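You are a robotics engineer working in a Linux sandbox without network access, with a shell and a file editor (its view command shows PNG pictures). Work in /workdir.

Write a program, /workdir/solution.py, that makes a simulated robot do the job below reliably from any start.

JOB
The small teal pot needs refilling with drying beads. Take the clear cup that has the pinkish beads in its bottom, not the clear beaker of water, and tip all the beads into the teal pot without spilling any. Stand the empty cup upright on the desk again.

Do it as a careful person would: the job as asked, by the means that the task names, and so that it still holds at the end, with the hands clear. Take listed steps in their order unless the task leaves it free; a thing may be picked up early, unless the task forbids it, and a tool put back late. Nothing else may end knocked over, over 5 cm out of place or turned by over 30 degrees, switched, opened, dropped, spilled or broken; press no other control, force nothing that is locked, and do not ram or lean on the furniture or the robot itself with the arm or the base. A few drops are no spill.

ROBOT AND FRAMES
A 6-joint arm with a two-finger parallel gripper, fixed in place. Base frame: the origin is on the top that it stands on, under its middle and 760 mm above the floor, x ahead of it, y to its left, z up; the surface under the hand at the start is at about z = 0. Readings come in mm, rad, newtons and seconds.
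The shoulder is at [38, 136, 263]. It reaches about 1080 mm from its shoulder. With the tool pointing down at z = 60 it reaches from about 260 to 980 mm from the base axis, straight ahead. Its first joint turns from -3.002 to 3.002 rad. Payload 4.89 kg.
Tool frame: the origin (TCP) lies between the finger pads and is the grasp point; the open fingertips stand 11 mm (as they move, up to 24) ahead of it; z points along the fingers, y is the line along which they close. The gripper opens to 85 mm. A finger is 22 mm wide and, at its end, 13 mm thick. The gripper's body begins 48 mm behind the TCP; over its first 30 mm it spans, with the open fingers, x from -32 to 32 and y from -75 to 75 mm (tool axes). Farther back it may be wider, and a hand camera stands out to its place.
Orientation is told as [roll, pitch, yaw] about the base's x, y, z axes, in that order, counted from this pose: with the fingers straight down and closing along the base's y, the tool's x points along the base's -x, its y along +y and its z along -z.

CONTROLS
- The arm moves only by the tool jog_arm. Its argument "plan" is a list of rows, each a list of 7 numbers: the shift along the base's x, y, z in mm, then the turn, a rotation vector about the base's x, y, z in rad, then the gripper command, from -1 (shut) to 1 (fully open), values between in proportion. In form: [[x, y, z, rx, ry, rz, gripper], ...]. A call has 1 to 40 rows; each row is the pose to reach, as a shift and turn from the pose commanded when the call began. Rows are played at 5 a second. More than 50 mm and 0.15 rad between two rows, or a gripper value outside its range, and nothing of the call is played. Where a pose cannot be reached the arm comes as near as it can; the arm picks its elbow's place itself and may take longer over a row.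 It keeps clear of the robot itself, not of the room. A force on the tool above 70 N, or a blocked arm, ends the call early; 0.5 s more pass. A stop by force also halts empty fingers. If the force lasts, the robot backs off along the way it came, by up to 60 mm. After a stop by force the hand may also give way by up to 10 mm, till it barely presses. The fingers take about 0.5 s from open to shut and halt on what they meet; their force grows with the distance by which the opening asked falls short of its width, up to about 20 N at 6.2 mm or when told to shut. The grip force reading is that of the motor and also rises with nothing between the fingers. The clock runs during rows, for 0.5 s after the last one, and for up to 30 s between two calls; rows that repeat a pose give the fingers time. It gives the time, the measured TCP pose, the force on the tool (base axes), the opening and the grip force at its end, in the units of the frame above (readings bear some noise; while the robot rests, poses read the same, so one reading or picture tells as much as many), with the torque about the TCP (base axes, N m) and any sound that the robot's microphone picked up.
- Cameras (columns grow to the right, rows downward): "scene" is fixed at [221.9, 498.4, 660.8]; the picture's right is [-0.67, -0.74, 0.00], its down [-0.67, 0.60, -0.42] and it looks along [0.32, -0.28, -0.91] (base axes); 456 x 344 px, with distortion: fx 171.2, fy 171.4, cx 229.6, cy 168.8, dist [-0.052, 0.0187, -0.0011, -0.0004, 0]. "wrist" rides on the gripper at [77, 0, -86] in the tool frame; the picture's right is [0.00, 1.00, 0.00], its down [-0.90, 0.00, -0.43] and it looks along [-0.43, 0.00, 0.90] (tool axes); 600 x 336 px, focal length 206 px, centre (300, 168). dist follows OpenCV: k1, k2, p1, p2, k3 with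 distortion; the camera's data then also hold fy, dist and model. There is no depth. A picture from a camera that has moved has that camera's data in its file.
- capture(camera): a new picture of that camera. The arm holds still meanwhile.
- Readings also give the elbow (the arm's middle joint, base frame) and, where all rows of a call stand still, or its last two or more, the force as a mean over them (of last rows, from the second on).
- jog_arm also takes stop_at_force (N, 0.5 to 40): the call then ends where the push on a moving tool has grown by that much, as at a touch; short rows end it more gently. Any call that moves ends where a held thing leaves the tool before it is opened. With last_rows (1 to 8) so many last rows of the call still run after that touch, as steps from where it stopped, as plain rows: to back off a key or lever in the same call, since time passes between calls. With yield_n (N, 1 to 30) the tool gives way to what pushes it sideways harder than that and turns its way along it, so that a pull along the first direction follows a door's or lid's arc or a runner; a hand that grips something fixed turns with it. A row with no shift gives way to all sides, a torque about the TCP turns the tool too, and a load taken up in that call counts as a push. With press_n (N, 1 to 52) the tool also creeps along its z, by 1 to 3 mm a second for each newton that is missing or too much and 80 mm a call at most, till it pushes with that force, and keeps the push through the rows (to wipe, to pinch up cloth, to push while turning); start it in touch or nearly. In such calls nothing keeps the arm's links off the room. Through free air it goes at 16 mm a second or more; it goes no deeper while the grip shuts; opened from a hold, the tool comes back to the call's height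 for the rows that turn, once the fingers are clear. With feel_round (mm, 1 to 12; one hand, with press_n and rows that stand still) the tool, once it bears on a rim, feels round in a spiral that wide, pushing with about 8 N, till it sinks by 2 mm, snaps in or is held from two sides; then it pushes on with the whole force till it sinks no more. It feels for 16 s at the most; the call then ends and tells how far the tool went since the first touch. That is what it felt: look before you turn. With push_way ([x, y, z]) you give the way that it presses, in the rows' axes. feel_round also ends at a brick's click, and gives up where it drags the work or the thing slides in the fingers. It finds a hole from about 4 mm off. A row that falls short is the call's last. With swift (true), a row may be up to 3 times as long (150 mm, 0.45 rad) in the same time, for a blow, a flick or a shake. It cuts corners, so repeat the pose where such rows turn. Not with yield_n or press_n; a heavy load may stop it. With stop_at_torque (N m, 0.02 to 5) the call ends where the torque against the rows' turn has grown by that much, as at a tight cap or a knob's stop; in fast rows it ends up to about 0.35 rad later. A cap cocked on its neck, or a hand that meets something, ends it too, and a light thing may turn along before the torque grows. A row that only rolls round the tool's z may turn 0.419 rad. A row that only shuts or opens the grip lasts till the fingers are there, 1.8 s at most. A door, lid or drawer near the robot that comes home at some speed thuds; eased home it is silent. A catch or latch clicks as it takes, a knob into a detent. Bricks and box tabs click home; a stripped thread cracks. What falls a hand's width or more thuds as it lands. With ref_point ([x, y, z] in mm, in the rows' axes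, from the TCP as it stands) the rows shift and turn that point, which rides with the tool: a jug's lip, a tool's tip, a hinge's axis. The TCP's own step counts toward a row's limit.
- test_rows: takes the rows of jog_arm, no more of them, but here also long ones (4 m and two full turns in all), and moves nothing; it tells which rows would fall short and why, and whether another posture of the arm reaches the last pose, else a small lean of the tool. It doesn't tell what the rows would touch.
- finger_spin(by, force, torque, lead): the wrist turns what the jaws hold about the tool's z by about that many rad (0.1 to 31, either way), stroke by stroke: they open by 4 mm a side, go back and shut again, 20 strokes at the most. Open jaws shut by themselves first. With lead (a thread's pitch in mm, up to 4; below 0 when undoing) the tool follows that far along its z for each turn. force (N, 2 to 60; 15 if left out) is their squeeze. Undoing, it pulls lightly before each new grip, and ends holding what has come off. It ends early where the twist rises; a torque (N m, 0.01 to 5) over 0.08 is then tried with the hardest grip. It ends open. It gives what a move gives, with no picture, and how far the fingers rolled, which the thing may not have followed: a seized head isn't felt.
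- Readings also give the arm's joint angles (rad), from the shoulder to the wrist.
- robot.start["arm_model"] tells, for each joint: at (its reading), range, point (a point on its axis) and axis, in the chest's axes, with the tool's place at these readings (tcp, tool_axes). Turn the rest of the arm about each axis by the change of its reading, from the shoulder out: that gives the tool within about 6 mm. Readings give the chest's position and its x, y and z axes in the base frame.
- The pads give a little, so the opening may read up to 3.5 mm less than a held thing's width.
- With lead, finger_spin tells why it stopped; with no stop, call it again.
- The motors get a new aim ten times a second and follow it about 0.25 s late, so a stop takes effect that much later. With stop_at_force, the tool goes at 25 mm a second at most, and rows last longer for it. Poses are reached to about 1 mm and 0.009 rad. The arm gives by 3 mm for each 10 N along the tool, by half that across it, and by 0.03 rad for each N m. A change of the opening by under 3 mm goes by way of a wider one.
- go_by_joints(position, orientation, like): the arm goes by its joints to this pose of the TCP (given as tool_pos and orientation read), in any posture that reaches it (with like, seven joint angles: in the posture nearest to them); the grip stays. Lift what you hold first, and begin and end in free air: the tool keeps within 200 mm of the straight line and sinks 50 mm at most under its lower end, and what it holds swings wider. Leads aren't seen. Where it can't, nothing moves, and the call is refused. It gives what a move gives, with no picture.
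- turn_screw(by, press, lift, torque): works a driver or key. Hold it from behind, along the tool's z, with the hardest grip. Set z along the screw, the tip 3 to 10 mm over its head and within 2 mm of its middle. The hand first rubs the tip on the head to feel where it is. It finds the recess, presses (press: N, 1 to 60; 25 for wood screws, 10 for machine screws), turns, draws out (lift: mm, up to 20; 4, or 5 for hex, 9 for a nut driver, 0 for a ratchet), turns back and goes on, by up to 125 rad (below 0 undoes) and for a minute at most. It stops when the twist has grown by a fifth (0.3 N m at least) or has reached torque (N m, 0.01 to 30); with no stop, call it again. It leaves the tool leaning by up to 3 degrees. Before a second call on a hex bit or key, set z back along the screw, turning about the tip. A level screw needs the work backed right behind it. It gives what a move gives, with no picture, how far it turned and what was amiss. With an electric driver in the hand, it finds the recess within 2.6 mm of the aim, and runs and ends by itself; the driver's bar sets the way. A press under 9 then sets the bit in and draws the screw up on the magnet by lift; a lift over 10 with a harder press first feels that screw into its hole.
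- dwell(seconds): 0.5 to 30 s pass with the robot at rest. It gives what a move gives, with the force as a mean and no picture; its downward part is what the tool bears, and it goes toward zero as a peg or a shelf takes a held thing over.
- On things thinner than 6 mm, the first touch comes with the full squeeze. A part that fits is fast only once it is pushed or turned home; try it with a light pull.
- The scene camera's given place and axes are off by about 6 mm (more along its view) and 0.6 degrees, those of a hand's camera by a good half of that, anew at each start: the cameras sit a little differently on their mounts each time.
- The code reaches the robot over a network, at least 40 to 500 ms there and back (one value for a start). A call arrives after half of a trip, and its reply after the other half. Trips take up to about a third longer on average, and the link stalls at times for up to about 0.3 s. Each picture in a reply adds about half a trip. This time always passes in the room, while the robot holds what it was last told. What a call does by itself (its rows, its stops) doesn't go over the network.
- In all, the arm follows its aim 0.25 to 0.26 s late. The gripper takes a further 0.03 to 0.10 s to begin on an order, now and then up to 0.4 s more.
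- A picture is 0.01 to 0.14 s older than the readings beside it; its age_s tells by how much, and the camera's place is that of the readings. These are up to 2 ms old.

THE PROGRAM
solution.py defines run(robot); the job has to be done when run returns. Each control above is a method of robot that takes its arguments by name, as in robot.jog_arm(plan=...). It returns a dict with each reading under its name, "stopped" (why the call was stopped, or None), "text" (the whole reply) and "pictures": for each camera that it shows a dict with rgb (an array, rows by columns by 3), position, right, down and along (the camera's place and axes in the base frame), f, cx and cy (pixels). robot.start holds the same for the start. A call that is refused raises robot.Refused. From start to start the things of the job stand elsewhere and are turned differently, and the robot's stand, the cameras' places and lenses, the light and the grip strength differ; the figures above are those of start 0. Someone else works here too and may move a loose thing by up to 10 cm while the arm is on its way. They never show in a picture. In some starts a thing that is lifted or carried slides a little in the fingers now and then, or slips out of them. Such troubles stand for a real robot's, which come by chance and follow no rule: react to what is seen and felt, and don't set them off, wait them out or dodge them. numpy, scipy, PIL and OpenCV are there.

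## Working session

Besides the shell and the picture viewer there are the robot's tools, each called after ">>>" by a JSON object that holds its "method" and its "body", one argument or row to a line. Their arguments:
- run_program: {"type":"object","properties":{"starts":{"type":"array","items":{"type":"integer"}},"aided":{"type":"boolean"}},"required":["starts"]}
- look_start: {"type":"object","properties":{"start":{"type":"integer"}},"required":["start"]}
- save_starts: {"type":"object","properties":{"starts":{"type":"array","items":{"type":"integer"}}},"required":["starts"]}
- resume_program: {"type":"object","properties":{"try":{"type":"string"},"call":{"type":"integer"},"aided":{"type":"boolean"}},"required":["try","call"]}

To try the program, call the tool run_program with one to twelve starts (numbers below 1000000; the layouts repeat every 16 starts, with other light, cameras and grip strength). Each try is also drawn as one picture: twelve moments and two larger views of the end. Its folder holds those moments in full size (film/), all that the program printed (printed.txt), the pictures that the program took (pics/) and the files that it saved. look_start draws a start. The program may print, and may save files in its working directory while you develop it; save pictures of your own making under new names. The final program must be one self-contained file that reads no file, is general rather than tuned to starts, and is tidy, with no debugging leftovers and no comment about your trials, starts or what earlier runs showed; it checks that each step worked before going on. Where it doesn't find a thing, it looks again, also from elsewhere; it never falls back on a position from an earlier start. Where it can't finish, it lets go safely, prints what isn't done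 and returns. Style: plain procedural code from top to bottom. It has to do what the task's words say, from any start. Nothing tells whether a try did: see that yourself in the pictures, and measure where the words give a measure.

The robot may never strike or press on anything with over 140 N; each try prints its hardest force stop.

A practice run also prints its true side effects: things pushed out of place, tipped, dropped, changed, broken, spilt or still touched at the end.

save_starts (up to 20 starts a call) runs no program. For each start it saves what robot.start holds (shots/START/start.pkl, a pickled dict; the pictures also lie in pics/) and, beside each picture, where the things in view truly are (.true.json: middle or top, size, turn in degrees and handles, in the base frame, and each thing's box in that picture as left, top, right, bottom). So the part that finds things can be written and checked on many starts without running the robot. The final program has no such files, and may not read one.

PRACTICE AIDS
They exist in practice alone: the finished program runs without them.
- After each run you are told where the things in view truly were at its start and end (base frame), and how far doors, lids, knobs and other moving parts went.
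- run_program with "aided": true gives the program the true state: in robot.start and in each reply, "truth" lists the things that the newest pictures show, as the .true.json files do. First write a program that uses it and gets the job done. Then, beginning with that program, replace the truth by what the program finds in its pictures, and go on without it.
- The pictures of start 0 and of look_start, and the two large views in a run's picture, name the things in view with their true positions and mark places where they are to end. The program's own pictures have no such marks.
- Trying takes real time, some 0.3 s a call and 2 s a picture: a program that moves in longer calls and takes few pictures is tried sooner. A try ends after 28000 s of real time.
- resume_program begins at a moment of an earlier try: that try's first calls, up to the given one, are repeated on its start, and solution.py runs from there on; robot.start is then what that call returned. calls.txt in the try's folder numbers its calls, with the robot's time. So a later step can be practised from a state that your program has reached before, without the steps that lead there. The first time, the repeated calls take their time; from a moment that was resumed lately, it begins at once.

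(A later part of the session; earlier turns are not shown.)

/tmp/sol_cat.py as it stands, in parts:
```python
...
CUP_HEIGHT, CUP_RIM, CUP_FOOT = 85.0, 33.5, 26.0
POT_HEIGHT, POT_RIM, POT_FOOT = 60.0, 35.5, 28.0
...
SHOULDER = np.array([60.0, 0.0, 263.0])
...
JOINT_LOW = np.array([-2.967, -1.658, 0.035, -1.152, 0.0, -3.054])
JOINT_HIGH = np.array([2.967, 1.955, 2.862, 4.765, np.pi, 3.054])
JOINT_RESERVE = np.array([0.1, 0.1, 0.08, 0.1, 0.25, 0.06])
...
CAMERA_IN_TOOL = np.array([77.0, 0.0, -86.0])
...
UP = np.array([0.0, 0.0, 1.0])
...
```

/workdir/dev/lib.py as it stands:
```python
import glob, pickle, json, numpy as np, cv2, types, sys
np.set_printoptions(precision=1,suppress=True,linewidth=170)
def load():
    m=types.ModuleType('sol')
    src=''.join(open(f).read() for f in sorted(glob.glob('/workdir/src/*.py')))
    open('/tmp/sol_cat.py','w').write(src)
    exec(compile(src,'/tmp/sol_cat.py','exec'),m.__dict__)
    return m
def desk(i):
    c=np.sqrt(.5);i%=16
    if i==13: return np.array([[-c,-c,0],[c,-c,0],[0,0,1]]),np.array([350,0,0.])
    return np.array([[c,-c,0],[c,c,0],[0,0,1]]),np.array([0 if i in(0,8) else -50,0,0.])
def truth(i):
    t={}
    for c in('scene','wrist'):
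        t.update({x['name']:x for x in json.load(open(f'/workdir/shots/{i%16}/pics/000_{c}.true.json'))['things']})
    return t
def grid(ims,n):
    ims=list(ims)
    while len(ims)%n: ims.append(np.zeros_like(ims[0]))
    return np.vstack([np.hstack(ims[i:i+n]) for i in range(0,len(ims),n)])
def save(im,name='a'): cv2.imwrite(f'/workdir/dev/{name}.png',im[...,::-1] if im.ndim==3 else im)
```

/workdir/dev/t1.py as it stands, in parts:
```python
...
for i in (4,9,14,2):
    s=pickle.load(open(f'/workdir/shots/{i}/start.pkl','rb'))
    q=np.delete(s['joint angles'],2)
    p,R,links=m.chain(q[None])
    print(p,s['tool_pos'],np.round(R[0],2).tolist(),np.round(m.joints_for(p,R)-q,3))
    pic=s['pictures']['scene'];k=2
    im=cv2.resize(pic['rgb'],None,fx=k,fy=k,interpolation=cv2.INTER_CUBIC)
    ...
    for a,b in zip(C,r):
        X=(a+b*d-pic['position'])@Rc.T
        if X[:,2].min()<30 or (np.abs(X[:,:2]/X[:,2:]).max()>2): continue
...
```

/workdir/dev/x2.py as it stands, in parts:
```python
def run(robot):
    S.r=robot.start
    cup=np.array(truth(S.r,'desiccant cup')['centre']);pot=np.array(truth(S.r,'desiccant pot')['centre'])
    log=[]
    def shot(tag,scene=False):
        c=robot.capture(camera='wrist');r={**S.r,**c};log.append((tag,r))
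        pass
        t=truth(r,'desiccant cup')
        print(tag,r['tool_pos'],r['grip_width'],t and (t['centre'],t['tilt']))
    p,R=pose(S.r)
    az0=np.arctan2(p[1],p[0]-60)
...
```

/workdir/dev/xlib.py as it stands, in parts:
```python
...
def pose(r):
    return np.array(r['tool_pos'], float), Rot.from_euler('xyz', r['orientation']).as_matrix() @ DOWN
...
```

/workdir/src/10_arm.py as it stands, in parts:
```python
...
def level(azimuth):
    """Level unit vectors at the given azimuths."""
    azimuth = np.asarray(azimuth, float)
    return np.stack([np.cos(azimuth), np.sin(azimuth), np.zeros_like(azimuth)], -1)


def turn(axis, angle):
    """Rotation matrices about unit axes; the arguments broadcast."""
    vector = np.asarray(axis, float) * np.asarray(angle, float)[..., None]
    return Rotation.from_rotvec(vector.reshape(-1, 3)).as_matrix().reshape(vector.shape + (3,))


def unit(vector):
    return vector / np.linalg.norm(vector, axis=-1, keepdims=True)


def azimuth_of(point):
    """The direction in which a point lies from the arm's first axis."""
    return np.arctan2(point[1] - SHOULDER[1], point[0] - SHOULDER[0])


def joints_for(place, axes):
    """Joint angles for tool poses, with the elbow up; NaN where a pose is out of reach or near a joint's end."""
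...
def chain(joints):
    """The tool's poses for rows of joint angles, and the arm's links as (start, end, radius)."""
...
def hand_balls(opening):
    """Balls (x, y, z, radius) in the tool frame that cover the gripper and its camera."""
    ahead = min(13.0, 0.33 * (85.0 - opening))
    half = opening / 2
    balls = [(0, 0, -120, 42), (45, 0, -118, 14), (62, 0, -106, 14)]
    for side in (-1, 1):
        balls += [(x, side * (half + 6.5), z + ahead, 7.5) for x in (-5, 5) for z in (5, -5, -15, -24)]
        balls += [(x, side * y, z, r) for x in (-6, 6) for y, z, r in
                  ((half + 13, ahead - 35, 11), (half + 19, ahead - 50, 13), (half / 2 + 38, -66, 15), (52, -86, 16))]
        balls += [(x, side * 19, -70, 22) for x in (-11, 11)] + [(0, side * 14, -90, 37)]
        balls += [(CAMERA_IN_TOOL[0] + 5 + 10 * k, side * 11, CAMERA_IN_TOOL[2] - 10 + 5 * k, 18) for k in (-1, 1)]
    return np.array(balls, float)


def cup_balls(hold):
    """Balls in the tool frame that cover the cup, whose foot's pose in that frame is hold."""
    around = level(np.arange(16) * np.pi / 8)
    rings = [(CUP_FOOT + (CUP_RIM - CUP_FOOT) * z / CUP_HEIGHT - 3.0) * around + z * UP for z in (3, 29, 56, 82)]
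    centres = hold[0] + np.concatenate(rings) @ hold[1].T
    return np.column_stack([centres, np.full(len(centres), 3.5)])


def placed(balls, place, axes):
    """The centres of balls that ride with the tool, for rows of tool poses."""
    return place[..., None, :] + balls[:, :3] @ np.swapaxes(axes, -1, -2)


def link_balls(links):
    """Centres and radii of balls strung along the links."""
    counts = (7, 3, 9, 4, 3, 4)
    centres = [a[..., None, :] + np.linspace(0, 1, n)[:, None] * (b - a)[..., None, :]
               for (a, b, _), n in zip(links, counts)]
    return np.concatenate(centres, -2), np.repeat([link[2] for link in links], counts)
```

View /workdir/dev/a.png

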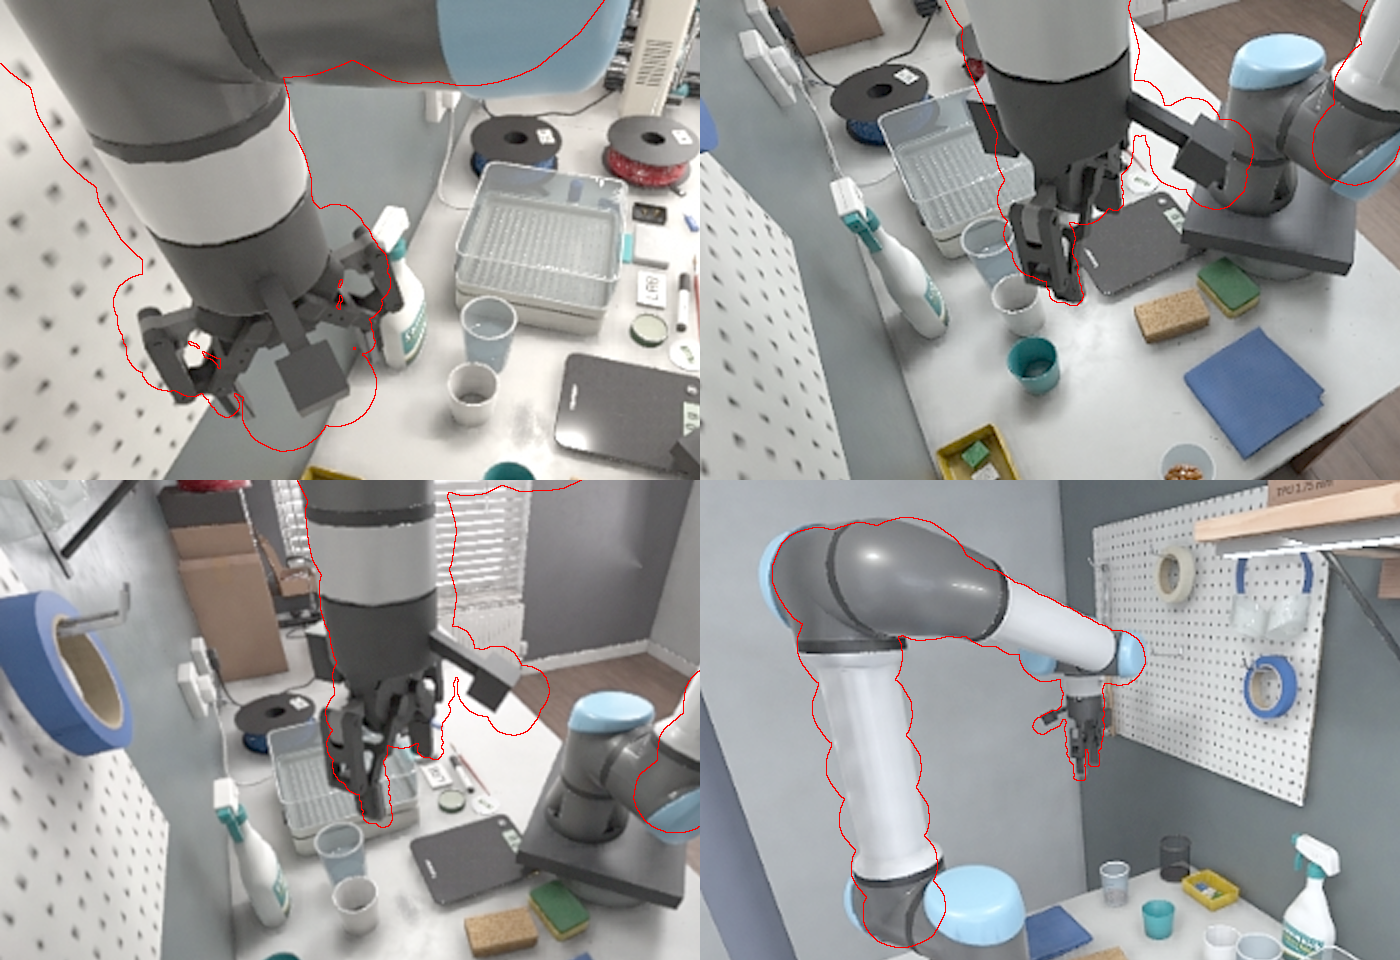

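```bash
cd /workdir/dev; cat > t2.py <<'E'
from lib import *
ims=[]
for i in range(16):
    s=pickle.load(open(f'/workdir/shots/{i}/start.pkl','rb'))
    pic=s['pictures']['scene']
    Rc=np.array([pic['right'],pic['down'],pic['along']]);K=np.array([[pic['f'],0,pic['cx']],[0,pic['fy'],pic['cy']],[0,0,1]])
    pr=lambda X:cv2.projectPoints((np.array(X,float)-pic['position'])@Rc.T,np.zeros(3),np.zeros(3),K,np.array(pic['dist']))[0][:,0]
    c=np.array(s['tool_pos'])+[0,0,80];d=(c-pic['position'])@pic['along'];u=pr([c])[0];k=280/(260*pic['f']/d)
    M=np.array([[k,0,140-k*u[0]],[0,k,140-k*u[1]]])
    im=cv2.warpAffine(pic['rgb'],M,(280,280),flags=cv2.INTER_CUBIC);im=(255*(im/255)**.6).astype(np.uint8)
    for x,z in((40,86),(60,86),(40,120),(60,120)):
        v=pr([np.array(s['tool_pos'])+[x,0,z]])[0];cv2.circle(im,tuple((M@[*v,1]).astype(int)),2,(255,0,0),-1)
    cv2.putText(im,str(i),(5,25),0,0.8,(255,255,0),2)
    ims.append(im)
save(grid(ims,6))
E
python3 t2.py
```

```text
(no output)
```

View /workdir/dev/a.png

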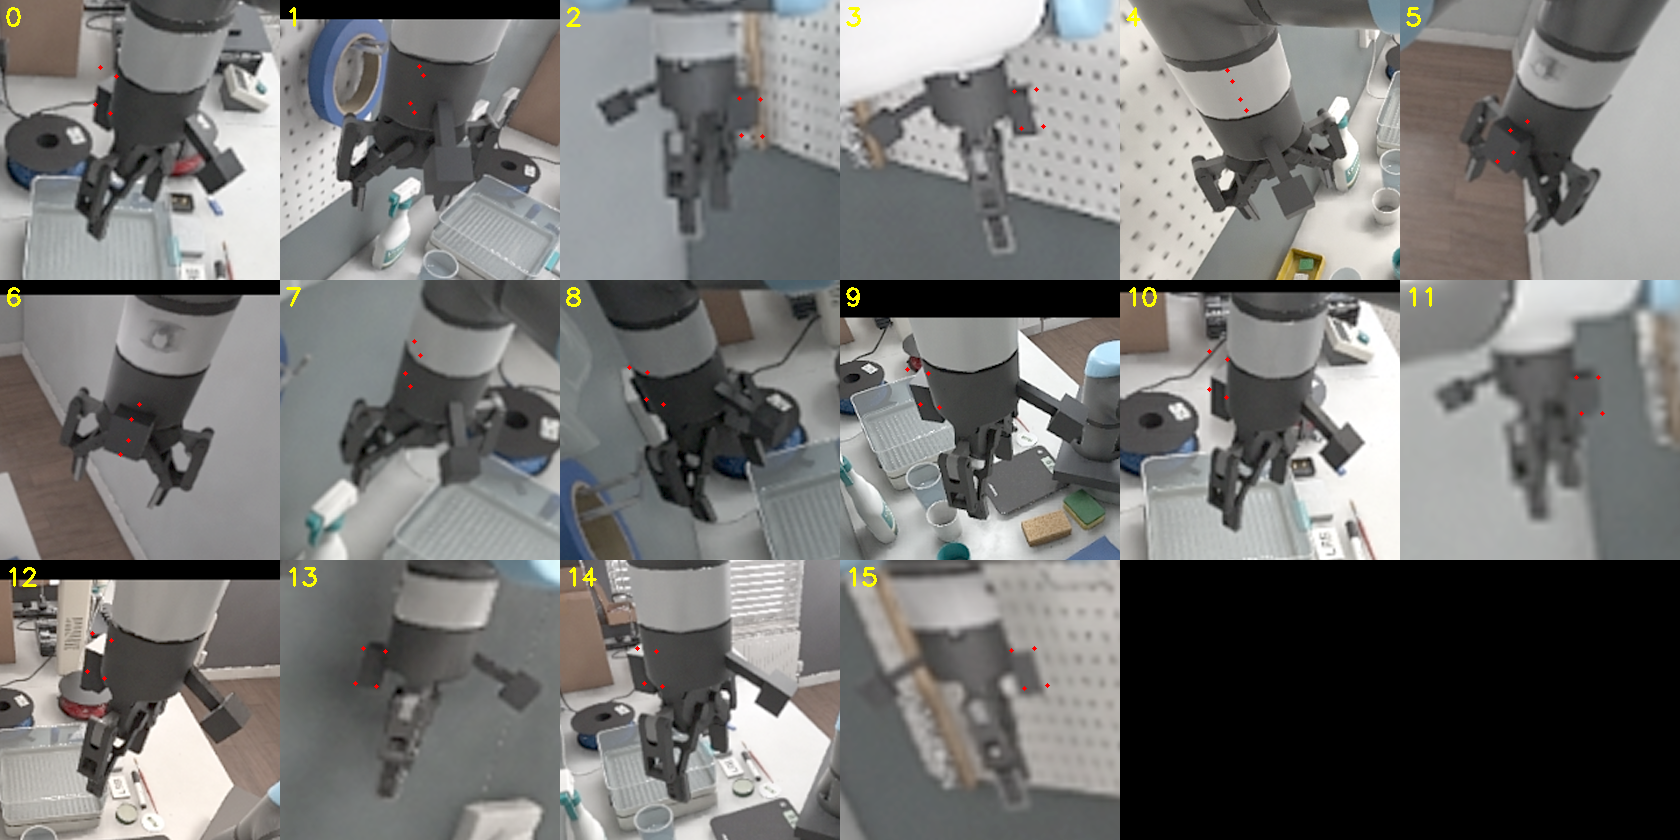

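```bash
cd /workdir; python3 - <<'E'
s=open('src/10_arm.py').read()
s=s.replace("balls = [(0, 0, -120, 42), (45, 0, -118, 14), (62, 0, -106, 14)]","balls = [(82, 0, -96, 23), (62, 0, -106, 13), (45, 0, -116, 13), (0, 0, -120, 42)]")
s=s.replace("""        balls += [(CAMERA_IN_TOOL[0] + 5 + 10 * k, side * 11, CAMERA_IN_TOOL[2] - 10 + 5 * k, 18) for k in (-1, 1)]
""","""        balls += [(-46, side * 9, z, 16) for z in (-93, -113)]
""")
open('src/10_arm.py','w').write(s)
E
cat > src/20_room.py <<'E'

# ---------------------------------------------------------------- room to move

CELL = 5.0
FIELD_HEIGHT = 360.0
TALLEST_THING = 285.0
AMPLE = 35.0            # more clearance than this is of no further use
LEAST = 5.0             # no move is made with less
# Things on a wall, kept clear of unseen: (how far they stand out, the height above which they do).
WALL_THINGS = ((45.0, 290.0), (100.0, 435.0), (200.0, 575.0), (280.0, 640.0), (420.0, 700.0))


def corner_gap(a, b):
    """The distance from the region in which both a and b are negative."""
    return np.hypot(np.maximum(a, 0), np.maximum(b, 0)) + np.minimum(np.maximum(a, b), 0)


def vessel_gap(points, centre, foot, rim, height):
    radius = foot + (rim - foot) * np.clip(points[..., 2] / height, 0, 1)
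    return corner_gap(np.hypot(points[..., 0] - centre[0], points[..., 1] - centre[1]) - radius,
                      points[..., 2] - height)


def distance_field(heights):
    """The distance of each cell of space from the things of a height map."""
    z = np.arange(0, FIELD_HEIGHT, CELL)
    return ndimage.distance_transform_edt(z > heights[..., None], sampling=CELL).astype(np.float32)


def room_gap(room, points):
    """The distance of points from the desk, what stands on it, and the wall. Unmapped places count as full."""
    z = points[..., 2]
    gap = z - TALLEST_THING
    if room.field is not None:
        cell = np.rint((points - room.corner) / CELL).astype(int)
        inside = np.clip(cell, 0, np.array(room.field.shape) - 1)
        mapped = (cell == inside)[..., :2].all(-1)
        seen = room.field[inside[..., 0], inside[..., 1], inside[..., 2]] + np.maximum(z - FIELD_HEIGHT, 0)
        gap = np.where(mapped, np.maximum(seen, gap), gap)
    for normal, offset in room.walls:
        depth = offset - points @ normal
        gap = np.minimum(gap, depth)
        for stand_out, above in WALL_THINGS:
            gap = np.minimum(gap, corner_gap(depth - stand_out, above - z))
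    return gap


def stand_gap(points):
    """The distance from the robot's own plate and first joint."""
    x, y, z = points[..., 0], points[..., 1], points[..., 2]
    plate = corner_gap(corner_gap(x - 170, np.abs(y + 55) - 170), z - 105)
    return np.minimum(plate, corner_gap(np.hypot(x - SHOULDER[0], y) - 85, z - 335))


def clearance(room, joints, balls, near_pot=0.0, near_cup=0.0):
    """The least clearance of the arm and the balls on its tool, for rows of joint angles; -inf if out of reach.

    The pot and the cup, whose places are known closely, count as near_pot and near_cup farther off.
    """
    result = np.full(joints.shape[:-1], -np.inf)
    reached = ~np.isnan(joints[..., 0])
    values = []
    for part in np.array_split(joints[reached], 1 + reached.sum() // 4000):
        place, axes, links = chain(part)
        arm, arm_radii = link_balls(links)
        hand = placed(balls, place, axes)
        points, radii = np.concatenate([arm[:, 10:], hand], 1), np.r_[arm_radii[10:], balls[:, 3]]
        gap = np.minimum(room_gap(room, points), stand_gap(points))
        if room.pot is not None:
            gap = np.minimum(gap, vessel_gap(points, room.pot, POT_FOOT, POT_RIM, POT_HEIGHT) + near_pot)
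        if room.cup is not None:
            gap = np.minimum(gap, vessel_gap(points, room.cup, CUP_FOOT, CUP_RIM, CUP_HEIGHT) + near_cup)
        upper = room_gap(room, arm[:, 4:10]) - arm_radii[4:10] + 15
        ends = np.concatenate([hand[:, :1], place[:, None], arm[:, -2:]], 1)
        own = np.linalg.norm(ends[:, :, None] - arm[:, None, :19], axis=-1) - arm_radii[:19]
        own = own.min(-1) - np.array([25, 75, 40, 40]) + 15
        values.append(np.minimum.reduce([(gap - radii).min(-1), upper.min(-1), own.min(-1)]))
    result[reached] = np.concatenate(values)
    return result


def strain(joints):
    """A cost for joints near their ends and a wrist near its straight pose."""
    spare = np.minimum(joints - JOINT_LOW, JOINT_HIGH - joints) - JOINT_RESERVE
    return np.nan_to_num(np.maximum(0, 1 - spare / 0.2).sum(-1), nan=9.0)


def joint_path(vias):
    """Closely spaced joint angles along straight lines through the vias."""
    pieces = [vias[0][None]]
    for a, b in zip(vias, vias[1:]):
        count = int(np.max(np.abs(b - a) * [750, 750, 600, 350, 320, 100]) / 12) + 1
        pieces.append(np.linspace(a, b, count + 1)[1:])
    return np.concatenate(pieces)


def find_route(room, start, goal, balls, hold=None):
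    """A clear joint path from start to goal, or None. A held cup leans no more than it does at the ends."""
    ends = np.array([start, goal])
    place, axes, _ = chain(ends)
    least = min(LEAST + 5, clearance(room, ends, balls).min() - 2)
    most_lean = np.pi if hold is None else max(0.5, np.arccos(np.clip((axes @ hold[1])[:, 2, 2].min(), -1, 1)) + 0.1)

    def cost(vias):
        if np.isnan(vias).any():
            return np.inf
        path = joint_path([start, *vias, goal])
        gaps = clearance(room, path, balls)
        lean = 0.0 if hold is None else np.arccos(np.clip((chain(path)[1] @ hold[1])[:, 2, 2], -1, 1))
        if gaps.min() < least or np.max(lean) > most_lean:
            return np.inf
        return len(path) + (np.maximum(0, AMPLE + 10 - gaps) ** 2).sum() / 40 + np.sum(lean)

    inward = -level([azimuth_of(point) for point in place])
    options = [np.zeros((0, 6))]
    for height in (0, 170, 230, 290, 350):
        for pull in (0, 80, 180):
            raised = place + pull * inward + np.maximum(height - place[:, 2:], 30) * UP
            vias = joints_for(raised, axes)
            options += [vias, vias[:1], vias[1:]]
    costs = [cost(vias) for vias in options]
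    best, lowest = options[int(np.argmin(costs))], min(costs)
    chance = np.random.default_rng(0)
    for _ in range(0 if np.isfinite(lowest) else 300):
        share = np.sort(chance.random((chance.integers(1, 4), 1)), 0)
        at, facing, _ = chain(start + share * (goal - start))
        at = at + chance.normal(0, 80, at.shape) + 70 * UP
        vias = joints_for(at, turn(unit(chance.normal(size=at.shape)), chance.normal(0, 0.4, len(at))) @ facing)
        value = cost(vias)
        if value < lowest:
            best, lowest = vias, value
    return joint_path([start, *best, goal]) if np.isfinite(lowest) else None

E
cat > src/30_plan.py <<'E'

# ---------------------------------------------------------------- planning the grasp and the pour

GRASP_HEIGHT = 57.0
GRIP_WIDTH = 64.5
SLOPES = np.radians([6, 14, 22, 30, 38, 46])        # of the fingers below the level, at the grasp
TILT_READY, TILT_FULL = np.radians(60), np.radians(124)
TILTS = np.radians([60, 72, 84, 95, 105, 115, 124])
LIP_SHORT = 9.0         # the lip stays this far short of the pot's middle
LIP_GAP = 10.0          # and at least this far above its rim
NEAR_POT, NEAR_CUP = 25.0, 27.0


def facing(heading, slope):
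    """Tool axes with the fingers pointing along heading, slope below the level, and the camera on top."""
    slope = np.asarray(slope, float)[..., None]
    z = np.cos(slope) * level(heading) - np.sin(slope) * UP
    x = np.sin(slope) * level(heading) + np.cos(slope) * UP
    return np.stack([x, np.cross(z, x), z], -1)


def usual_hold(slope):
    """The pose of the cup's foot in the tool frame after a grasp; the cup's x points away from the hand."""
    axes = facing(0.0, slope).T
    return -GRASP_HEIGHT * axes[:, 2], axes


def load_balls(hold):
    return np.vstack([hand_balls(GRIP_WIDTH), cup_balls(hold)])


def approach_places(cup, heading):
    """The tool's way from above and behind the cup down to the grasp."""
    back, rise = np.array([[45, 62], [33, 41], [20, 20], [10, 8], [0, 0]], float).T[..., None]
    return np.r_[cup[:2], GRASP_HEIGHT] - back * level(heading)[..., None, :] + rise * UP


def grasp_options(room, slope):
    """Scores, headings and joint angles above the cup, for grasps with this slope; the best first."""
    headings = np.radians(np.arange(0, 360, 7.5))
    axes = facing(headings, slope)[:, None]
    places = approach_places(room.cup, headings)
    joints = joints_for(places, axes)
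    lifted = joints_for(places[:, -1:] + 70 * UP, axes)
    gaps = np.minimum(clearance(room, joints, hand_balls(85.0), near_pot=5, near_cup=NEAR_CUP + 8).min(-1),
                      clearance(without(room, "cup"), lifted, load_balls(usual_hold(slope)))[:, 0])
    gaps[~(np.ptp(joints, axis=1).max(-1) < 1.0)] = -np.inf
    scores = np.minimum(gaps, AMPLE) + 0.1 * np.minimum(gaps, 2 * AMPLE) - 6 * strain(joints).max(-1)
    order = [i for i in np.argsort(-scores) if gaps[i] > LEAST]
    return [SimpleNamespace(score=scores[i], gap=gaps[i], slope=slope, heading=headings[i], above=joints[i, 0],
                            lifted=lifted[i, 0]) for i in order]


def without(room, name):
    return SimpleNamespace(**{**vars(room), name: None})


def pour_pose(pot, hold, direction, side, extra, tilt):
    """The tool's pose with the cup tilted towards direction and its lip over the pot; the arguments broadcast.

    side says where on the rim the lip is, counted from the point opposite the hand; extra raises the lip.
    """
    direction, side, extra, tilt = np.broadcast_arrays(direction, side, extra, tilt)
    cup_axes = turn(level(direction + np.pi / 2), tilt) @ turn(UP, direction - side)
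    lip_in_cup = CUP_RIM * level(side) + CUP_HEIGHT * UP
    foot_drop = np.maximum(0, CUP_HEIGHT * np.cos(tilt) - (CUP_RIM - CUP_FOOT) * np.sin(tilt))
    lip = np.r_[pot[:2], POT_HEIGHT + LIP_GAP] - LIP_SHORT * level(direction) + (foot_drop + extra)[..., None] * UP
    axes = cup_axes @ hold[1].T
    foot = lip - np.einsum("...ij,...j->...i", cup_axes, lip_in_cup)
    return foot - axes @ hold[0], axes


def pour_options(room, hold):
    """Ways to pour from a cup held so, the best first."""
    grids = np.meshgrid(np.radians(np.arange(0, 360, 10)), np.radians(np.arange(-90, 91, 15)), [0.0, 7.0, 15.0])
    direction, side, extra = (grid.ravel() for grid in grids)
    joints = joints_for(*pour_pose(room.pot, hold, direction[:, None], side[:, None], extra[:, None], TILTS))
    gaps = np.where(np.abs(np.diff(joints, axis=1)).max((1, 2)) < 0.7, np.inf, -np.inf)
    balls, room = load_balls(hold), without(room, "cup")
    for step in reversed(range(len(TILTS))):
        alive = gaps > LEAST
        place, axes, _ = chain(joints[alive, step])
        over_pot = vessel_gap(placed(balls, place, axes), room.pot, POT_FOOT, POT_RIM, POT_HEIGHT) - balls[:, 3]
        gap = clearance(room, joints[alive, step], balls, near_pot=NEAR_POT)
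        gaps[alive] = np.minimum(gaps[alive], np.where(over_pot.min(-1) > 6.0, gap, -np.inf))
    scores = np.minimum(gaps, AMPLE - 2) - 0.45 * extra - 3 * np.abs(side) - 6 * strain(joints).max(-1)
    order = [i for i in np.argsort(-scores) if gaps[i] > LEAST]
    return [SimpleNamespace(score=scores[i], gap=gaps[i], way=(direction[i], side[i], extra[i]), ready=joints[i, 0])
            for i in order]


def swing(a, b):
    """A cost for the joints' travel between two postures."""
    return float(np.abs(a - b) @ [1.0, 1.0, 1.0, 1.0, 1.0, 1.5])


def plan_job(room):
    """The best grasp from which the cup can be carried to a clear pour, or None."""
    pairs = []
    for slope in SLOPES:
        grasps = grasp_options(room, slope)
        pours = pour_options(room, usual_hold(slope))[:60] if grasps else []
        pairs += [(grasp.score + pour.score - 0.5 * max(0, 15 - min(grasp.gap, pour.gap))
                   - 0.6 * swing(grasp.lifted, pour.ready) - 6 * abs(slope - 0.45), grasp, pour)
                  for grasp in grasps for pour in pours]
    pairs.sort(key=lambda pair: -pair[0])
    tried = []
    for _, grasp, pour in pairs:
        if any(swing(grasp.lifted, a) + swing(pour.ready, b) < 1.5 for a, b in tried):
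            continue
        hold = usual_hold(grasp.slope)
        if find_route(without(room, "cup"), grasp.lifted, pour.ready, load_balls(hold), hold) is not None:
            return grasp, pour
        tried.append((grasp.lifted, pour.ready))
        if len(tried) == 8:
            break
    return None

E
cat >> dev/lib.py <<'E'
# true room in the desk frame: (t,n,len_t,len_n,h,round)
THINGS=[(0,470,72,72,75,1),(95.5,470,80,80,110,1),(90,604,111,58,270,0),(-215,620,120,85,35,0),(-345,609.5,80,80,98,1),
(-120,264.5,80,120,30,0),(-119.5,155,70,100,32,0),(-290,220.6,170,178,20,0),(50,235.5,170,220,18,0),(310,424,256,275,185,0),(475,380,25,25,97,1)]
WALL=675.
def true_heights(i,X,Y):
    R,o=desk(i);t=R[0,0]*X+R[0,1]*Y+o[0];n=R[1,0]*X+R[1,1]*Y
    H=np.zeros_like(X)
    for a,b,la,lb,h,rd in THINGS:
        m=np.hypot(t-a,n-b)<la/2 if rd else (abs(t-a)<la/2)&(abs(n-b)<lb/2)
        H[m]=np.maximum(H[m],h)
    return H
def true_room(m,i):
    g=np.arange(-500,1000,5.);X,Y=np.meshgrid(g,g,indexing='ij')
    R,o=desk(i)
    return types.SimpleNamespace(field=m.distance_field(true_heights(i,X,Y)),corner=np.array([-500,-500,0.]),walls=[(R[1],WALL)],cup=None,pot=None)
def to_desk(i,p): R,o=desk(i);return (R@np.r_[p[:2],0]+o)[:2]
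def from_desk(i,p): R,o=desk(i);return R.T@(np.r_[p[:2],0]-o)
E
cat > dev/t3.py <<'E'
from lib import *
import time
m=load();rooms={}
def rep(i,room):
    t0=time.time();r=m.plan_job(room);R,o=desk(i);a0=np.arctan2(R[0,1],R[0,0])
    s=f'{i} cup {to_desk(i,room.cup)} pot {to_desk(i,room.pot)} '
    if r is None: print(s,'NONE');return
    g,p=r;D=np.degrees
    print(s,f'slope {D(g.slope):.0f} head {D(g.heading-a0)%360:.0f} gap {g.gap:.0f} | dir {D(p.way[0]-a0)%360:.0f} side {D(p.way[1]):.0f} extra {p.way[2]} gap {p.gap:.0f} swing {m.swing(g.lifted,p.ready):.1f} {time.time()-t0:.1f}s',flush=True)
def room_of(i):
    k={0:0,8:0,13:13}.get(i,1)
    if k not in rooms: rooms[k]=true_room(m,k)
    return rooms[k]
if __name__=='__main__':
  for i in range(16):
    room=room_of(i);t=truth(i)
    room.cup=np.array(t['desiccant cup']['centre']);room.pot=np.array(t['desiccant pot']['centre'])
    rep(i,room)
E
cd dev; python3 t3.py
```

```text
0 cup [-128.   522.6] pot [-306.9  476.6]  slope 38 head 68 gap 33 | dir 205 side 0 extra 0.0 gap 30 swing 8.8 3.7s
1 cup [-250.8  411.5] pot [-98.8 456.1]  slope 30 head 338 gap 42 | dir 255 side -15 extra 0.0 gap 21 swing 3.5 0.8s
2 cup [-331.4  424.3] pot [-167.4  437. ]  slope 30 head 345 gap 42 | dir 195 side 0 extra 0.0 gap 28 swing 6.4 1.0s
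3 cup [-287.6  470.9] pot [-149.   462.4]  slope 30 head 45 gap 42 | dir 235 side -75 extra 15.0 gap 34 swing 5.8 2.3s
4 cup [-216.2  502.8] pot [-129.2  390.3]  slope 30 head 45 gap 38 | dir 185 side 0 extra 0.0 gap 28 swing 8.4 2.5s
5 cup [-366.8  427.1] pot [-210.5  475.9]  slope 30 head 165 gap 36 | dir 175 side 15 extra 0.0 gap 27 swing 2.9 1.0s
6 cup [-344.9  492.9] pot [-204.1  504.9]  slope 22 head 45 gap 34 | dir 295 side -45 extra 7.0 gap 31 swing 3.0 1.0s
7 cup [-342.7  485.1] pot [-120.7  427.1]  slope 30 head 45 gap 42 | dir 255 side -30 extra 0.0 gap 22 swing 4.7 0.8s
8 cup [-306.2  498.5] pot [-172.5  429.9]  slope 30 head 68 gap 42 | dir 205 side 0 extra 0.0 gap 33 swing 8.6 2.5s
9 cup [-358.3  388.9] pot [-105.9  491.4]  slope 30 head 338 gap 39 | dir 245 side 0 extra 0.0 gap 19 swing 4.6 0.9s
10 cup [-346.3  396.7] pot [-57.8 620.1]  slope 14 head 202 gap 19 | dir 135 side 60 extra 15.0 gap 12 swing 7.3 2.3s
11 cup [-192.1  406.6] pot [-89.6 598.2]  slope 30 head 338 gap 42 | dir 155 side 30 extra 0.0 gap 13 swing 7.1 4.1s
12 cup [-237.4  477.3] pot [-137.7  425.7]  slope 46 head 22 gap 33 | dir 125 side 60 extra 15.0 gap 30 swing 2.5 0.9s
13 cup [-291.3  384. ] pot [-24.8 579.8]  slope 22 head 30 gap 17 | dir 125 side 75 extra 15.0 gap 6 swing 5.1 0.5s
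14 cup [-186.5  439.1] pot [-86.1 606. ]  slope 30 head 345 gap 37 | dir 155 side 30 extra 0.0 gap 11 swing 7.2 7.0s
15 cup [-267.8  507.7] pot [-178.   398.1]  slope 30 head 52 gap 35 | dir 205 side 0 extra 0.0 gap 34 swing 8.1 2.4s
```

```bash
cd /workdir/dev; cat > t4.py <<'E'
from t3 import *
D=np.degrees
for i in (10,11,13,14):
    room=room_of(i);t=truth(i);room.cup=None;room.pot=np.array(t['desiccant pot']['centre']);R,o=desk(i);a0=np.arctan2(R[0,1],R[0,0])
    for slope in np.radians([0,14,30,46]):
        hold=m.usual_hold(slope)
        g=np.meshgrid(np.radians(np.arange(0,360,10)),np.radians(np.arange(-105,106,15)),[0.,7,15,25]);d,s,e=(x.ravel() for x in g)
        p,A=m.pour_pose(room.pot,hold,d[:,None],s[:,None],e[:,None],m.TILTS)
        b=np.vstack([m.load_balls(hold),[(0,0,-z,44) for z in(150,190,242)]])
        P=m.placed(b,p,A)
        gap=(m.room_gap(room,P)-b[:,3]).min((1,2));pg=(m.vessel_gap(P,room.pot,28,35.5,60)-b[:,3]).min((1,2))
        gap[pg<6]=-99
        k=np.argsort(-(gap-.3*e))[:3]
        print(i,round(D(slope)),[(round(gap[j]),round(D(d[j]-a0)%360),round(D(s[j])),int(e[j])) for j in k],'with arm',[(round(x.gap),round(D(x.way[0]-a0)%360),round(D(x.way[1])),int(x.way[2])) for x in m.pour_options(room,hold)[:2]])
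E
python3 t4.py
```

```text
10 0 [(23, 125, 75, 15), (21, 5, -75, 15), (23, 125, 75, 25)] with arm [(12, 135, 45, 7), (13, 125, 60, 15)]
10 14 [(16, 355, -75, 15), (17, 355, -75, 25), (12, 135, 60, 15)] with arm [(12, 135, 60, 15)]
10 30 [(-4, 165, 30, 0), (-4, 155, 30, 0), (-4, 155, 45, 7)] with arm []
10 46 [(-4, 175, 45, 7), (-4, 185, 45, 7), (-4, 165, 45, 7)] with arm []
11 0 [(37, 135, 75, 25), (36, 135, 60, 25), (36, 135, 90, 25)] with arm [(32, 145, 45, 15), (32, 145, 60, 15)]
11 14 [(37, 135, 75, 25), (32, 145, 60, 15), (32, 145, 45, 15)] with arm [(29, 145, 45, 15), (32, 145, 60, 15)]
11 30 [(28, 145, 60, 25), (22, 155, 45, 7), (20, 145, 45, 7)] with arm [(13, 155, 30, 0), (15, 195, 45, 7)]
11 46 [(16, 195, 30, 25), (15, 195, 75, 25), (15, 195, 60, 25)] with arm [(6, 205, 15, 7), (6, 205, 15, 15)]
13 0 [(24, 335, -60, 25), (21, 335, -60, 15), (22, 105, 75, 25)] with arm [(16, 325, -45, 7), (16, 325, -45, 15)]
13 14 [(19, 115, 90, 25), (18, 105, 90, 25), (17, 115, 75, 25)] with arm [(12, 125, 75, 15), (6, 325, -45, 15)]
13 30 [(12, 125, 75, 15), (15, 125, 75, 25), (8, 125, 60, 15)] with arm []
13 46 [(4, 135, 60, 15), (4, 135, 60, 25), (-4, 195, 30, 0)] with arm []
14 0 [(38, 125, 75, 25), (35, 125, 75, 15), (37, 115, 90, 25)] with arm [(29, 135, 45, 7), (32, 135, 60, 15)]
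14 14 [(36, 135, 75, 25), (27, 135, 75, 15), (27, 145, 60, 15)] with arm [(23, 145, 45, 15), (27, 145, 60, 15)]
14 30 [(20, 145, 60, 15), (22, 145, 75, 25), (18, 155, 60, 15)] with arm [(11, 155, 30, 0), (7, 175, 15, 0)]
14 46 [(12, 155, 75, 25), (11, 165, 45, 25), (11, 165, 60, 25)] with arm [(7, 175, 15, 15)]
```

```bash
cd /workdir; cat > src/60_move.py <<'E'

# ---------------------------------------------------------------- moving

def tool_pose(reading):
    axes = Rotation.from_euler("xyz", reading["orientation"]).as_matrix() @ FINGERS_DOWN
    return np.array(reading["tool_pos"], float), axes


def joints_now(job):
    return np.delete(np.array(job.reading["joint angles"], float), 2)


def angle_between(a, b):
    return Rotation.from_matrix(b @ np.swapaxes(a, -1, -2)).magnitude()


def play(job, places, axes, **options):
    """Play tool poses as rows, in as many calls as it takes; tell why the arm stopped early, or None."""
    done = 0
    while done < len(places):
        shifts = places[done:done + 40] - job.aim[0]
        turns = Rotation.from_matrix(axes[done:done + 40] @ job.aim[1].T).as_rotvec()
        too_far = np.flatnonzero(np.linalg.norm(turns, axis=1) > 2.2)
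        count = max(1, too_far[0]) if len(too_far) else len(shifts)
        rows = np.column_stack([shifts, turns, np.full(len(shifts), job.grip)])[:count]
        job.reading = job.robot.jog_arm(plan=rows.tolist(), **options)
        done += count
        job.aim = places[done - 1], axes[done - 1]
        place, facing_now = tool_pose(job.reading)
        astray = np.linalg.norm(place - job.aim[0]) > 10 or angle_between(facing_now, job.aim[1]) > 0.06
        if job.reading["stopped"] or astray:
            job.aim = place, facing_now
            return job.reading["stopped"] or "the arm fell short of its aim"
    return None


def glide(job, places, axes, speed, spin, rest=1, **options):
    """Move along closely spaced poses, starting and ending gently; speed and spin are the most for one row."""
    places, axes = np.vstack([job.aim[0], places]), np.concatenate([job.aim[1][None], axes])
    turns = Rotation.from_matrix(axes[1:] @ np.swapaxes(axes[:-1], 1, 2)).as_rotvec()
    steps = np.maximum(np.linalg.norm(np.diff(places, axis=0), axis=1) / speed, np.linalg.norm(turns, axis=1) / spin)
    along = np.r_[0, np.cumsum(steps + 1e-6)]
    count = int(along[-1]) + 3
    pace = np.minimum(1, np.minimum(np.arange(1, count + 1), np.arange(count, 0, -1)) / 3)
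    at = np.r_[np.cumsum(pace) / pace.sum(), np.ones(rest)] * along[-1]
    index = np.clip(np.searchsorted(along, at) - 1, 0, len(steps) - 1)
    share = ((at - along[index]) / np.diff(along)[index])[:, None]
    return play(job, places[index] + share * (places[index + 1] - places[index]),
                Rotation.from_rotvec(share * turns[index]).as_matrix() @ axes[index], **options)


def glide_to(job, place, axes, speed=15.0, **options):
    return glide(job, place[None], axes[None], speed, 0.06, **options)


def travel(job, goal, hold=None):
    """Go to the goal's joint angles by a clear route; tell what stopped the arm, or None."""
    balls = hand_balls(85.0) if hold is None else load_balls(hold)
    path = find_route(job.room, joints_now(job), goal, balls, hold)
    if path is None:
        return "no clear route"
    places, axes, _ = chain(path[1:])
    return glide(job, places, axes, *((32.0, 0.11) if hold is None else (20.0, 0.08)))

E
cat > dev/x3.py <<'E'

import pickle
def run(robot):
    job = SimpleNamespace(robot=robot, reading=robot.start, aim=tool_pose(robot.start), grip=OPEN,
        room=SimpleNamespace(field=None, walls=[], cup=None, pot=None))
    T={t['name']:t for t in robot.start['truth']}
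    cup=np.array(T['desiccant cup']['centre']);pot=np.array(T['desiccant pot']['centre'])
    normal=level(-np.pi/4 if cup[0]>600 else np.pi/4);tan=np.cross(normal,UP)
    log=[]
    def shot(tag):
        c=robot.capture(camera='wrist');log.append((tag,{**job.reading,**c}))
        p,R=tool_pose(job.reading)
        if np.linalg.norm(p-job.aim[0])>1.5: print(tag,np.round(p-job.aim[0],1),np.round(angle_between(R,job.aim[1]),4))
    def ring(az,r=400):
        return joints_for(np.r_[SHOULDER[:2],315]+r*level(az),turn(UP,az)@FINGERS_DOWN)
    p,R=job.aim;az0=azimuth_of(p)
    r=glide_to(job,np.r_[SHOULDER[:2],315]+390*level(az0),R,speed=30)
    mid=azimuth_of((cup+pot)/2)
    for az in sorted([mid-0.55,mid-0.1,mid+0.35],key=lambda a:a*np.sign(mid-az0)):
        path=joint_path([joints_now(job),ring(az)]);r=glide(job,*chain(path[1:])[:2],32,0.11)
        if r:print(r)
        shot('ring')
    job.room.walls=[(normal,675.)]
    ts=[cup@tan,pot@tan]
    xs=np.linspace(min(ts)-60,max(ts)+170,5)
    if job.aim[0]@tan>np.mean(xs): xs=xs[::-1]
    for k,t in enumerate(xs):
        best=None
        for depth in (150,190,230,280):
            want=(675-depth-50*(k%2))*normal+t*tan
            h,sl=np.meshgrid(np.arctan2(normal[1],normal[0])+np.radians(np.arange(-90,91,15)),np.radians([50,60,70]));h=h.ravel();sl=sl.ravel()
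            A=facing(h,sl);P=want-(A@CAMERA_IN_TOOL)*[1,1,0]+325*UP
            q=joints_for(P,A);g=clearance(job.room,q,hand_balls(85.))
            cost=np.where(g>20,np.abs(np.nan_to_num(q)-joints_now(job)).sum(1)+3*strain(q)+2*abs(sl-1.1)+1.5*abs(h-np.arctan2(normal[1],normal[0])),np.inf)
            if np.isfinite(cost.min()): best=q[cost.argmin()];break
        if best is None: print('no view',t);continue
        r=travel(job,best)
        if r:print(r)
        shot('near')
    for k,v in job.reading.items():
        if 'press' in k or 'leant' in k: print(k,v)
    pickle.dump(log,open('log.pkl','wb'))
E
cat src/*.py dev/x3.py > solution.py
```

```text
(no output)
```

>>> {"method": "run_program", "body": {
  "starts": [10,13],
  "aided": true
}}

```text
start 10: the program ran to its end; ended at 14 s after 17 calls; force stops 0; side effects: none; picture: runs/007_start10/film.png
truly, at the start (base frame, mm): desiccant cup middle [71.0, 490.0, 43.0], turned 160.0 degrees; desiccant pot middle [433.0, 444.0, 30.0], turned 43.0 degrees; spray bottle trigger middle [501.0, 355.0, 225.0], turned to -0.0 degrees (shut 0.0, open 20.0); dryer lid middle [549.0, 40.0, 124.0], turned to -0.0 degrees (shut 0.0, open 95.0); water beaker middle [435.0, 230.0, 55.0], turned -45.0 degrees; spray bottle middle [527.0, 329.0, 135.0], turned -45.0 degrees; brush cup middle [368.0, 297.0, 38.0], turned -45.0 degrees; filament dryer middle [555.0, 46.0, 36.0], turned -45.0 degrees; bench scale middle [237.0, 95.0, 9.0], turned -45.0 degrees; filler tin middle [339.0, -35.0, 11.0], turned -45.0 degrees; masking tape middle [424.0, 470.0, 515.0], turned 124.0 degrees; printed plaque middle [408.0, -108.0, 7.0], turned -45.0 degrees; filler tin lid middle [271.0, -62.0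, 3.0], turned -20.0 degrees; sanding block middle [138.0, 237.0, 15.0], turned 35.0 degrees; glue stick middle [640.0, -103.0, 49.0], turned -45.0 degrees; marker pen middle [357.0, -138.0, 9.0], turned -48.0 degrees
truly, at the end (base frame, mm): desiccant cup middle [71.0, 490.0, 43.0], turned 160.0 degrees; desiccant pot middle [433.0, 444.0, 30.0], turned 43.0 degrees; folded cleaning cloth middle [-14.0, 325.0, 10.0], turned -41.0 degrees; sanding block middle [138.0, 237.0, 15.0], turned 35.0 degrees; sponge middle [60.0, 159.0, 16.0]; masking tape middle [424.0, 470.0, 515.0], turned 124.0 degrees; pen pot middle [223.0, 640.0, 49.0], turned -45.0 degrees; brush cup middle [368.0, 297.0, 38.0], turned -45.0 degrees; failed print middle [296.0, 578.0, 8.0], turned -45.0 degrees; failed print middle [320.0, 554.0, 10.0], turned -36.0 degrees; scrap tray middle [322.0, 555.0, 18.0], turned -45.0 degrees; spray bottle trigger middle [501.0, 355.0, 225.0], turned to -0.0 degrees (shut 0.0, open 20.0); failed print middle [345.0, 529.0, 11.0], turned -27.0 degrees
truly, parts that move: spray bottle trigger turns from 0 (shut) to 20 (open) degrees: -0 at the start, -0 to -0 on the way, -0 at the end; dryer lid turns from 0 (shut) to 95 (open) degrees: -0 at the start, -0 to -0 on the way, -0 at the end
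the arm fell short of its aim
the arm fell short of its aim
the arm fell short of its aim
the arm fell short of its aim
the arm fell short of its aim

start 13: the program ran to its end; ended at 32 s after 17 calls; force stops 0; side effects: none; picture: runs/007_start13/film.png
truly, at the start (base frame, mm): desiccant cup middle [725.0, 182.0, 43.0], turned 131.0 degrees; desiccant pot middle [675.0, -145.0, 30.0], turned 36.0 degrees; dryer plug middle [332.0, -572.0, 221.0], turned -135.0 degrees; spray bottle trigger middle [638.0, -218.0, 225.0], turned to -0.0 degrees (shut 0.0, open 20.0); dryer lid middle [322.0, -266.0, 124.0], turned to -0.0 degrees (shut 0.0, open 95.0); spray bottle middle [612.0, -244.0, 135.0], turned -135.0 degrees; dryer cord middle [332.0, -526.0, 51.0]; filament dryer middle [329.0, -272.0, 36.0], turned -135.0 degrees; water beaker middle [513.0, -152.0, 55.0], turned -135.0 degrees; glue stick middle [180.0, -357.0, 49.0], turned -135.0 degrees; masking tape middle [752.0, -141.0, 515.0], turned 34.0 degrees; blue pla spool middle [177.0, -566.0, 50.0], turned -115.0 degrees; dryer start key middle [223.0, -188.0, 26.0], slid to -0.0 (shut 0.0, open 2.0)
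truly, at the end (base frame, mm): desiccant cup middle [725.0, 182.0, 43.0], turned 131.0 degrees; desiccant pot middle [675.0, -145.0, 30.0], turned 36.0 degrees; pen pot middle [923.0, 60.0, 49.0], turned -135.0 degrees; masking tape middle [752.0, -141.0, 515.0], turned 34.0 degrees; failed print middle [861.0, -13.0, 8.0], turned -135.0 degrees; scrap tray middle [838.0, -39.0, 18.0], turned -135.0 degrees; failed print middle [837.0, -37.0, 10.0], turned -126.0 degrees; failed print middle [812.0, -62.0, 11.0], turned -117.0 degrees; wire brush middle [1201.0, 309.0, 423.0], turned -45.0 degrees; masking tape middle [968.0, 75.0, 717.0], turned 34.0 degrees; spray bottle trigger middle [638.0, -218.0, 225.0], turned to -0.0 degrees (shut 0.0, open 20.0); folded cleaning cloth middle [608.0, 297.0, 10.0], turned -131.0 degrees; safety goggles middle [747.0, -133.0, 679.0], turned 45.0 degrees
truly, parts that move: spray bottle trigger turns from 0 (shut) to 20 (open) degrees: -0 at the start, -0 to -0 on the way, -0 at the end; dryer lid turns from 0 (shut) to 95 (open) degrees: -0 at the start, -0 to -0 on the way, -0 at the end; dryer start key slides from 0 (shut) to 2 (open) mm: -0 at the start, -0 to -0 on the way, -0 at the end; dryer dial turns from 0 (shut) to 120 (open) degrees: 0 at the start, 0 to 0 on the way, 0 at the end; bench scale tare button slides from 0 (shut) to 2 (open) mm: -0 at the start, -0 to -0 on the way, -0 at the end
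ring [-0.3  1.6 -0.3] 0.0037
near [-1.1 -1.1 -0.6] 0.0022
near [ 1.6 -1.1 -0.6] 0.0034
near [-2.4 -0.7  0.3] 0.0034
near [-1.  -2.6 -0.2] 0.0033
```

```bash
cd /workdir/dev; cat ../runs/007_start10/calls.txt | tr '\n' ';'; python3 -c "
from lib import *
L=pickle.load(open('../runs/007_start10/log.pkl','rb'))
for t,r in L: print(t,r['tool_pos'],r['orientation'],r['joint angles'],[k for k in r if k not in L[0][1]])
print(L[0][1].keys())
L=pickle.load(open('../runs/007_start13/log.pkl','rb'))
for t,r in L: print(t,r['tool_pos'],r['orientation'],r['joint angles'],[k for k in r if k not in L[0][1]])
save(grid([r['pictures']['wrist']['rgb'] for t,r in L],3))
"
```

```text
1 1.4 s jog_arm;2 3.7 s jog_arm;3 3.8 s capture;4 6.2 s jog_arm;5 6.3 s capture;6 8.7 s jog_arm;7 8.7 s capture;8 9.8 s jog_arm;9 9.9 s capture;10 10.8 s jog_arm;11 10.8 s capture;12 11.7 s jog_arm;13 11.8 s capture;14 12.7 s jog_arm;15 12.8 s capture;16 13.7 s jog_arm;17 13.8 s capture;ring [383.3, 235.4, 314.5] [-0.002, 0.0, 0.626] [0.288, -0.229, 0.0, 2.112, 1.883, 1.573, -0.339] []
ring [247.6, 353.0, 315.3] [0.002, -0.002, 1.077] [0.738, -0.23, 0.0, 2.112, 1.881, 1.569, -0.337] []
ring [75.4, 399.2, 314.1] [0.002, 0.002, 1.532] [1.19, -0.229, 0.0, 2.11, 1.88, 1.571, -0.342] []
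near [79.1, 382.5, 322.3] [0.002, 0.002, 1.532] [1.162, -0.281, 0.0, 2.128, 1.845, 1.569, -0.368] ['out of reach, approached as far as the arm can']
near [79.1, 382.6, 322.3] [0.002, 0.002, 1.532] [1.164, -0.281, 0.0, 2.128, 1.845, 1.571, -0.368] ['out of reach, approached as far as the arm can']
near [79.1, 382.6, 322.3] [0.002, 0.002, 1.532] [1.164, -0.281, 0.0, 2.128, 1.845, 1.571, -0.368] ['out of reach, approached as far as the arm can']
near [79.1, 382.6, 322.3] [0.002, 0.002, 1.532] [1.164, -0.281, 0.0, 2.128, 1.845, 1.571, -0.368] ['out of reach, approached as far as the arm can']
near [79.1, 382.6, 322.3] [0.002, 0.002, 1.532] [1.164, -0.281, 0.0, 2.128, 1.845, 1.571, -0.368] ['out of reach, approached as far as the arm can']
dict_keys(['stopped', 'text', 'time_s', 'tool_pos', 'orientation', 'ft_force', 'wrist_torque', 'grip_width', 'grip_force', 'joint angles', 'elbow', "joints allow a turn about the tool's z of", 'chest position', 'chest axes', 'truth', 'pictures', 'taken'])
ring [406.8, -198.8, 315.3] [-0.002, 0.0, -0.524] [-0.86, -0.23, 0.0, 2.11, 1.881, 1.573, -0.337] []
ring [458.7, -26.8, 314.7] [0.0, 0.002, -0.068] [-0.408, -0.229, 0.0, 2.11, 1.881, 1.573, -0.34] []
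ring [431.7, 149.1, 315.1] [-0.002, 0.004, 0.381] [0.042, -0.225, 0.0, 2.107, 1.88, 1.574, -0.339] []
near [493.5, -190.3, 324.4] [0.002, 0.349, 2.094] [-0.627, -0.152, 0.0, 2.15, 2.32, 1.712, -2.744] []
near [539.7, -74.0, 324.4] [0.002, 0.349, 2.354] [-0.36, -0.12, 0.0, 2.124, 2.323, 1.714, -2.737] []
near [658.8, -21.2, 325.3] [0.002, 0.349, 2.354] [-0.18, 0.166, 0.0, 1.819, 2.276, 1.768, -2.562] []
near [727.0, 88.1, 325.7] [-0.002, 0.524, 2.358] [0.066, 0.34, 0.0, 1.662, 2.367, 1.955, -2.361] []
near [849.4, 138.8, 324.8] [-0.002, 0.524, 2.358] [0.126, 0.639, 0.0, 1.197, 2.178, 1.976, -2.302] []
```

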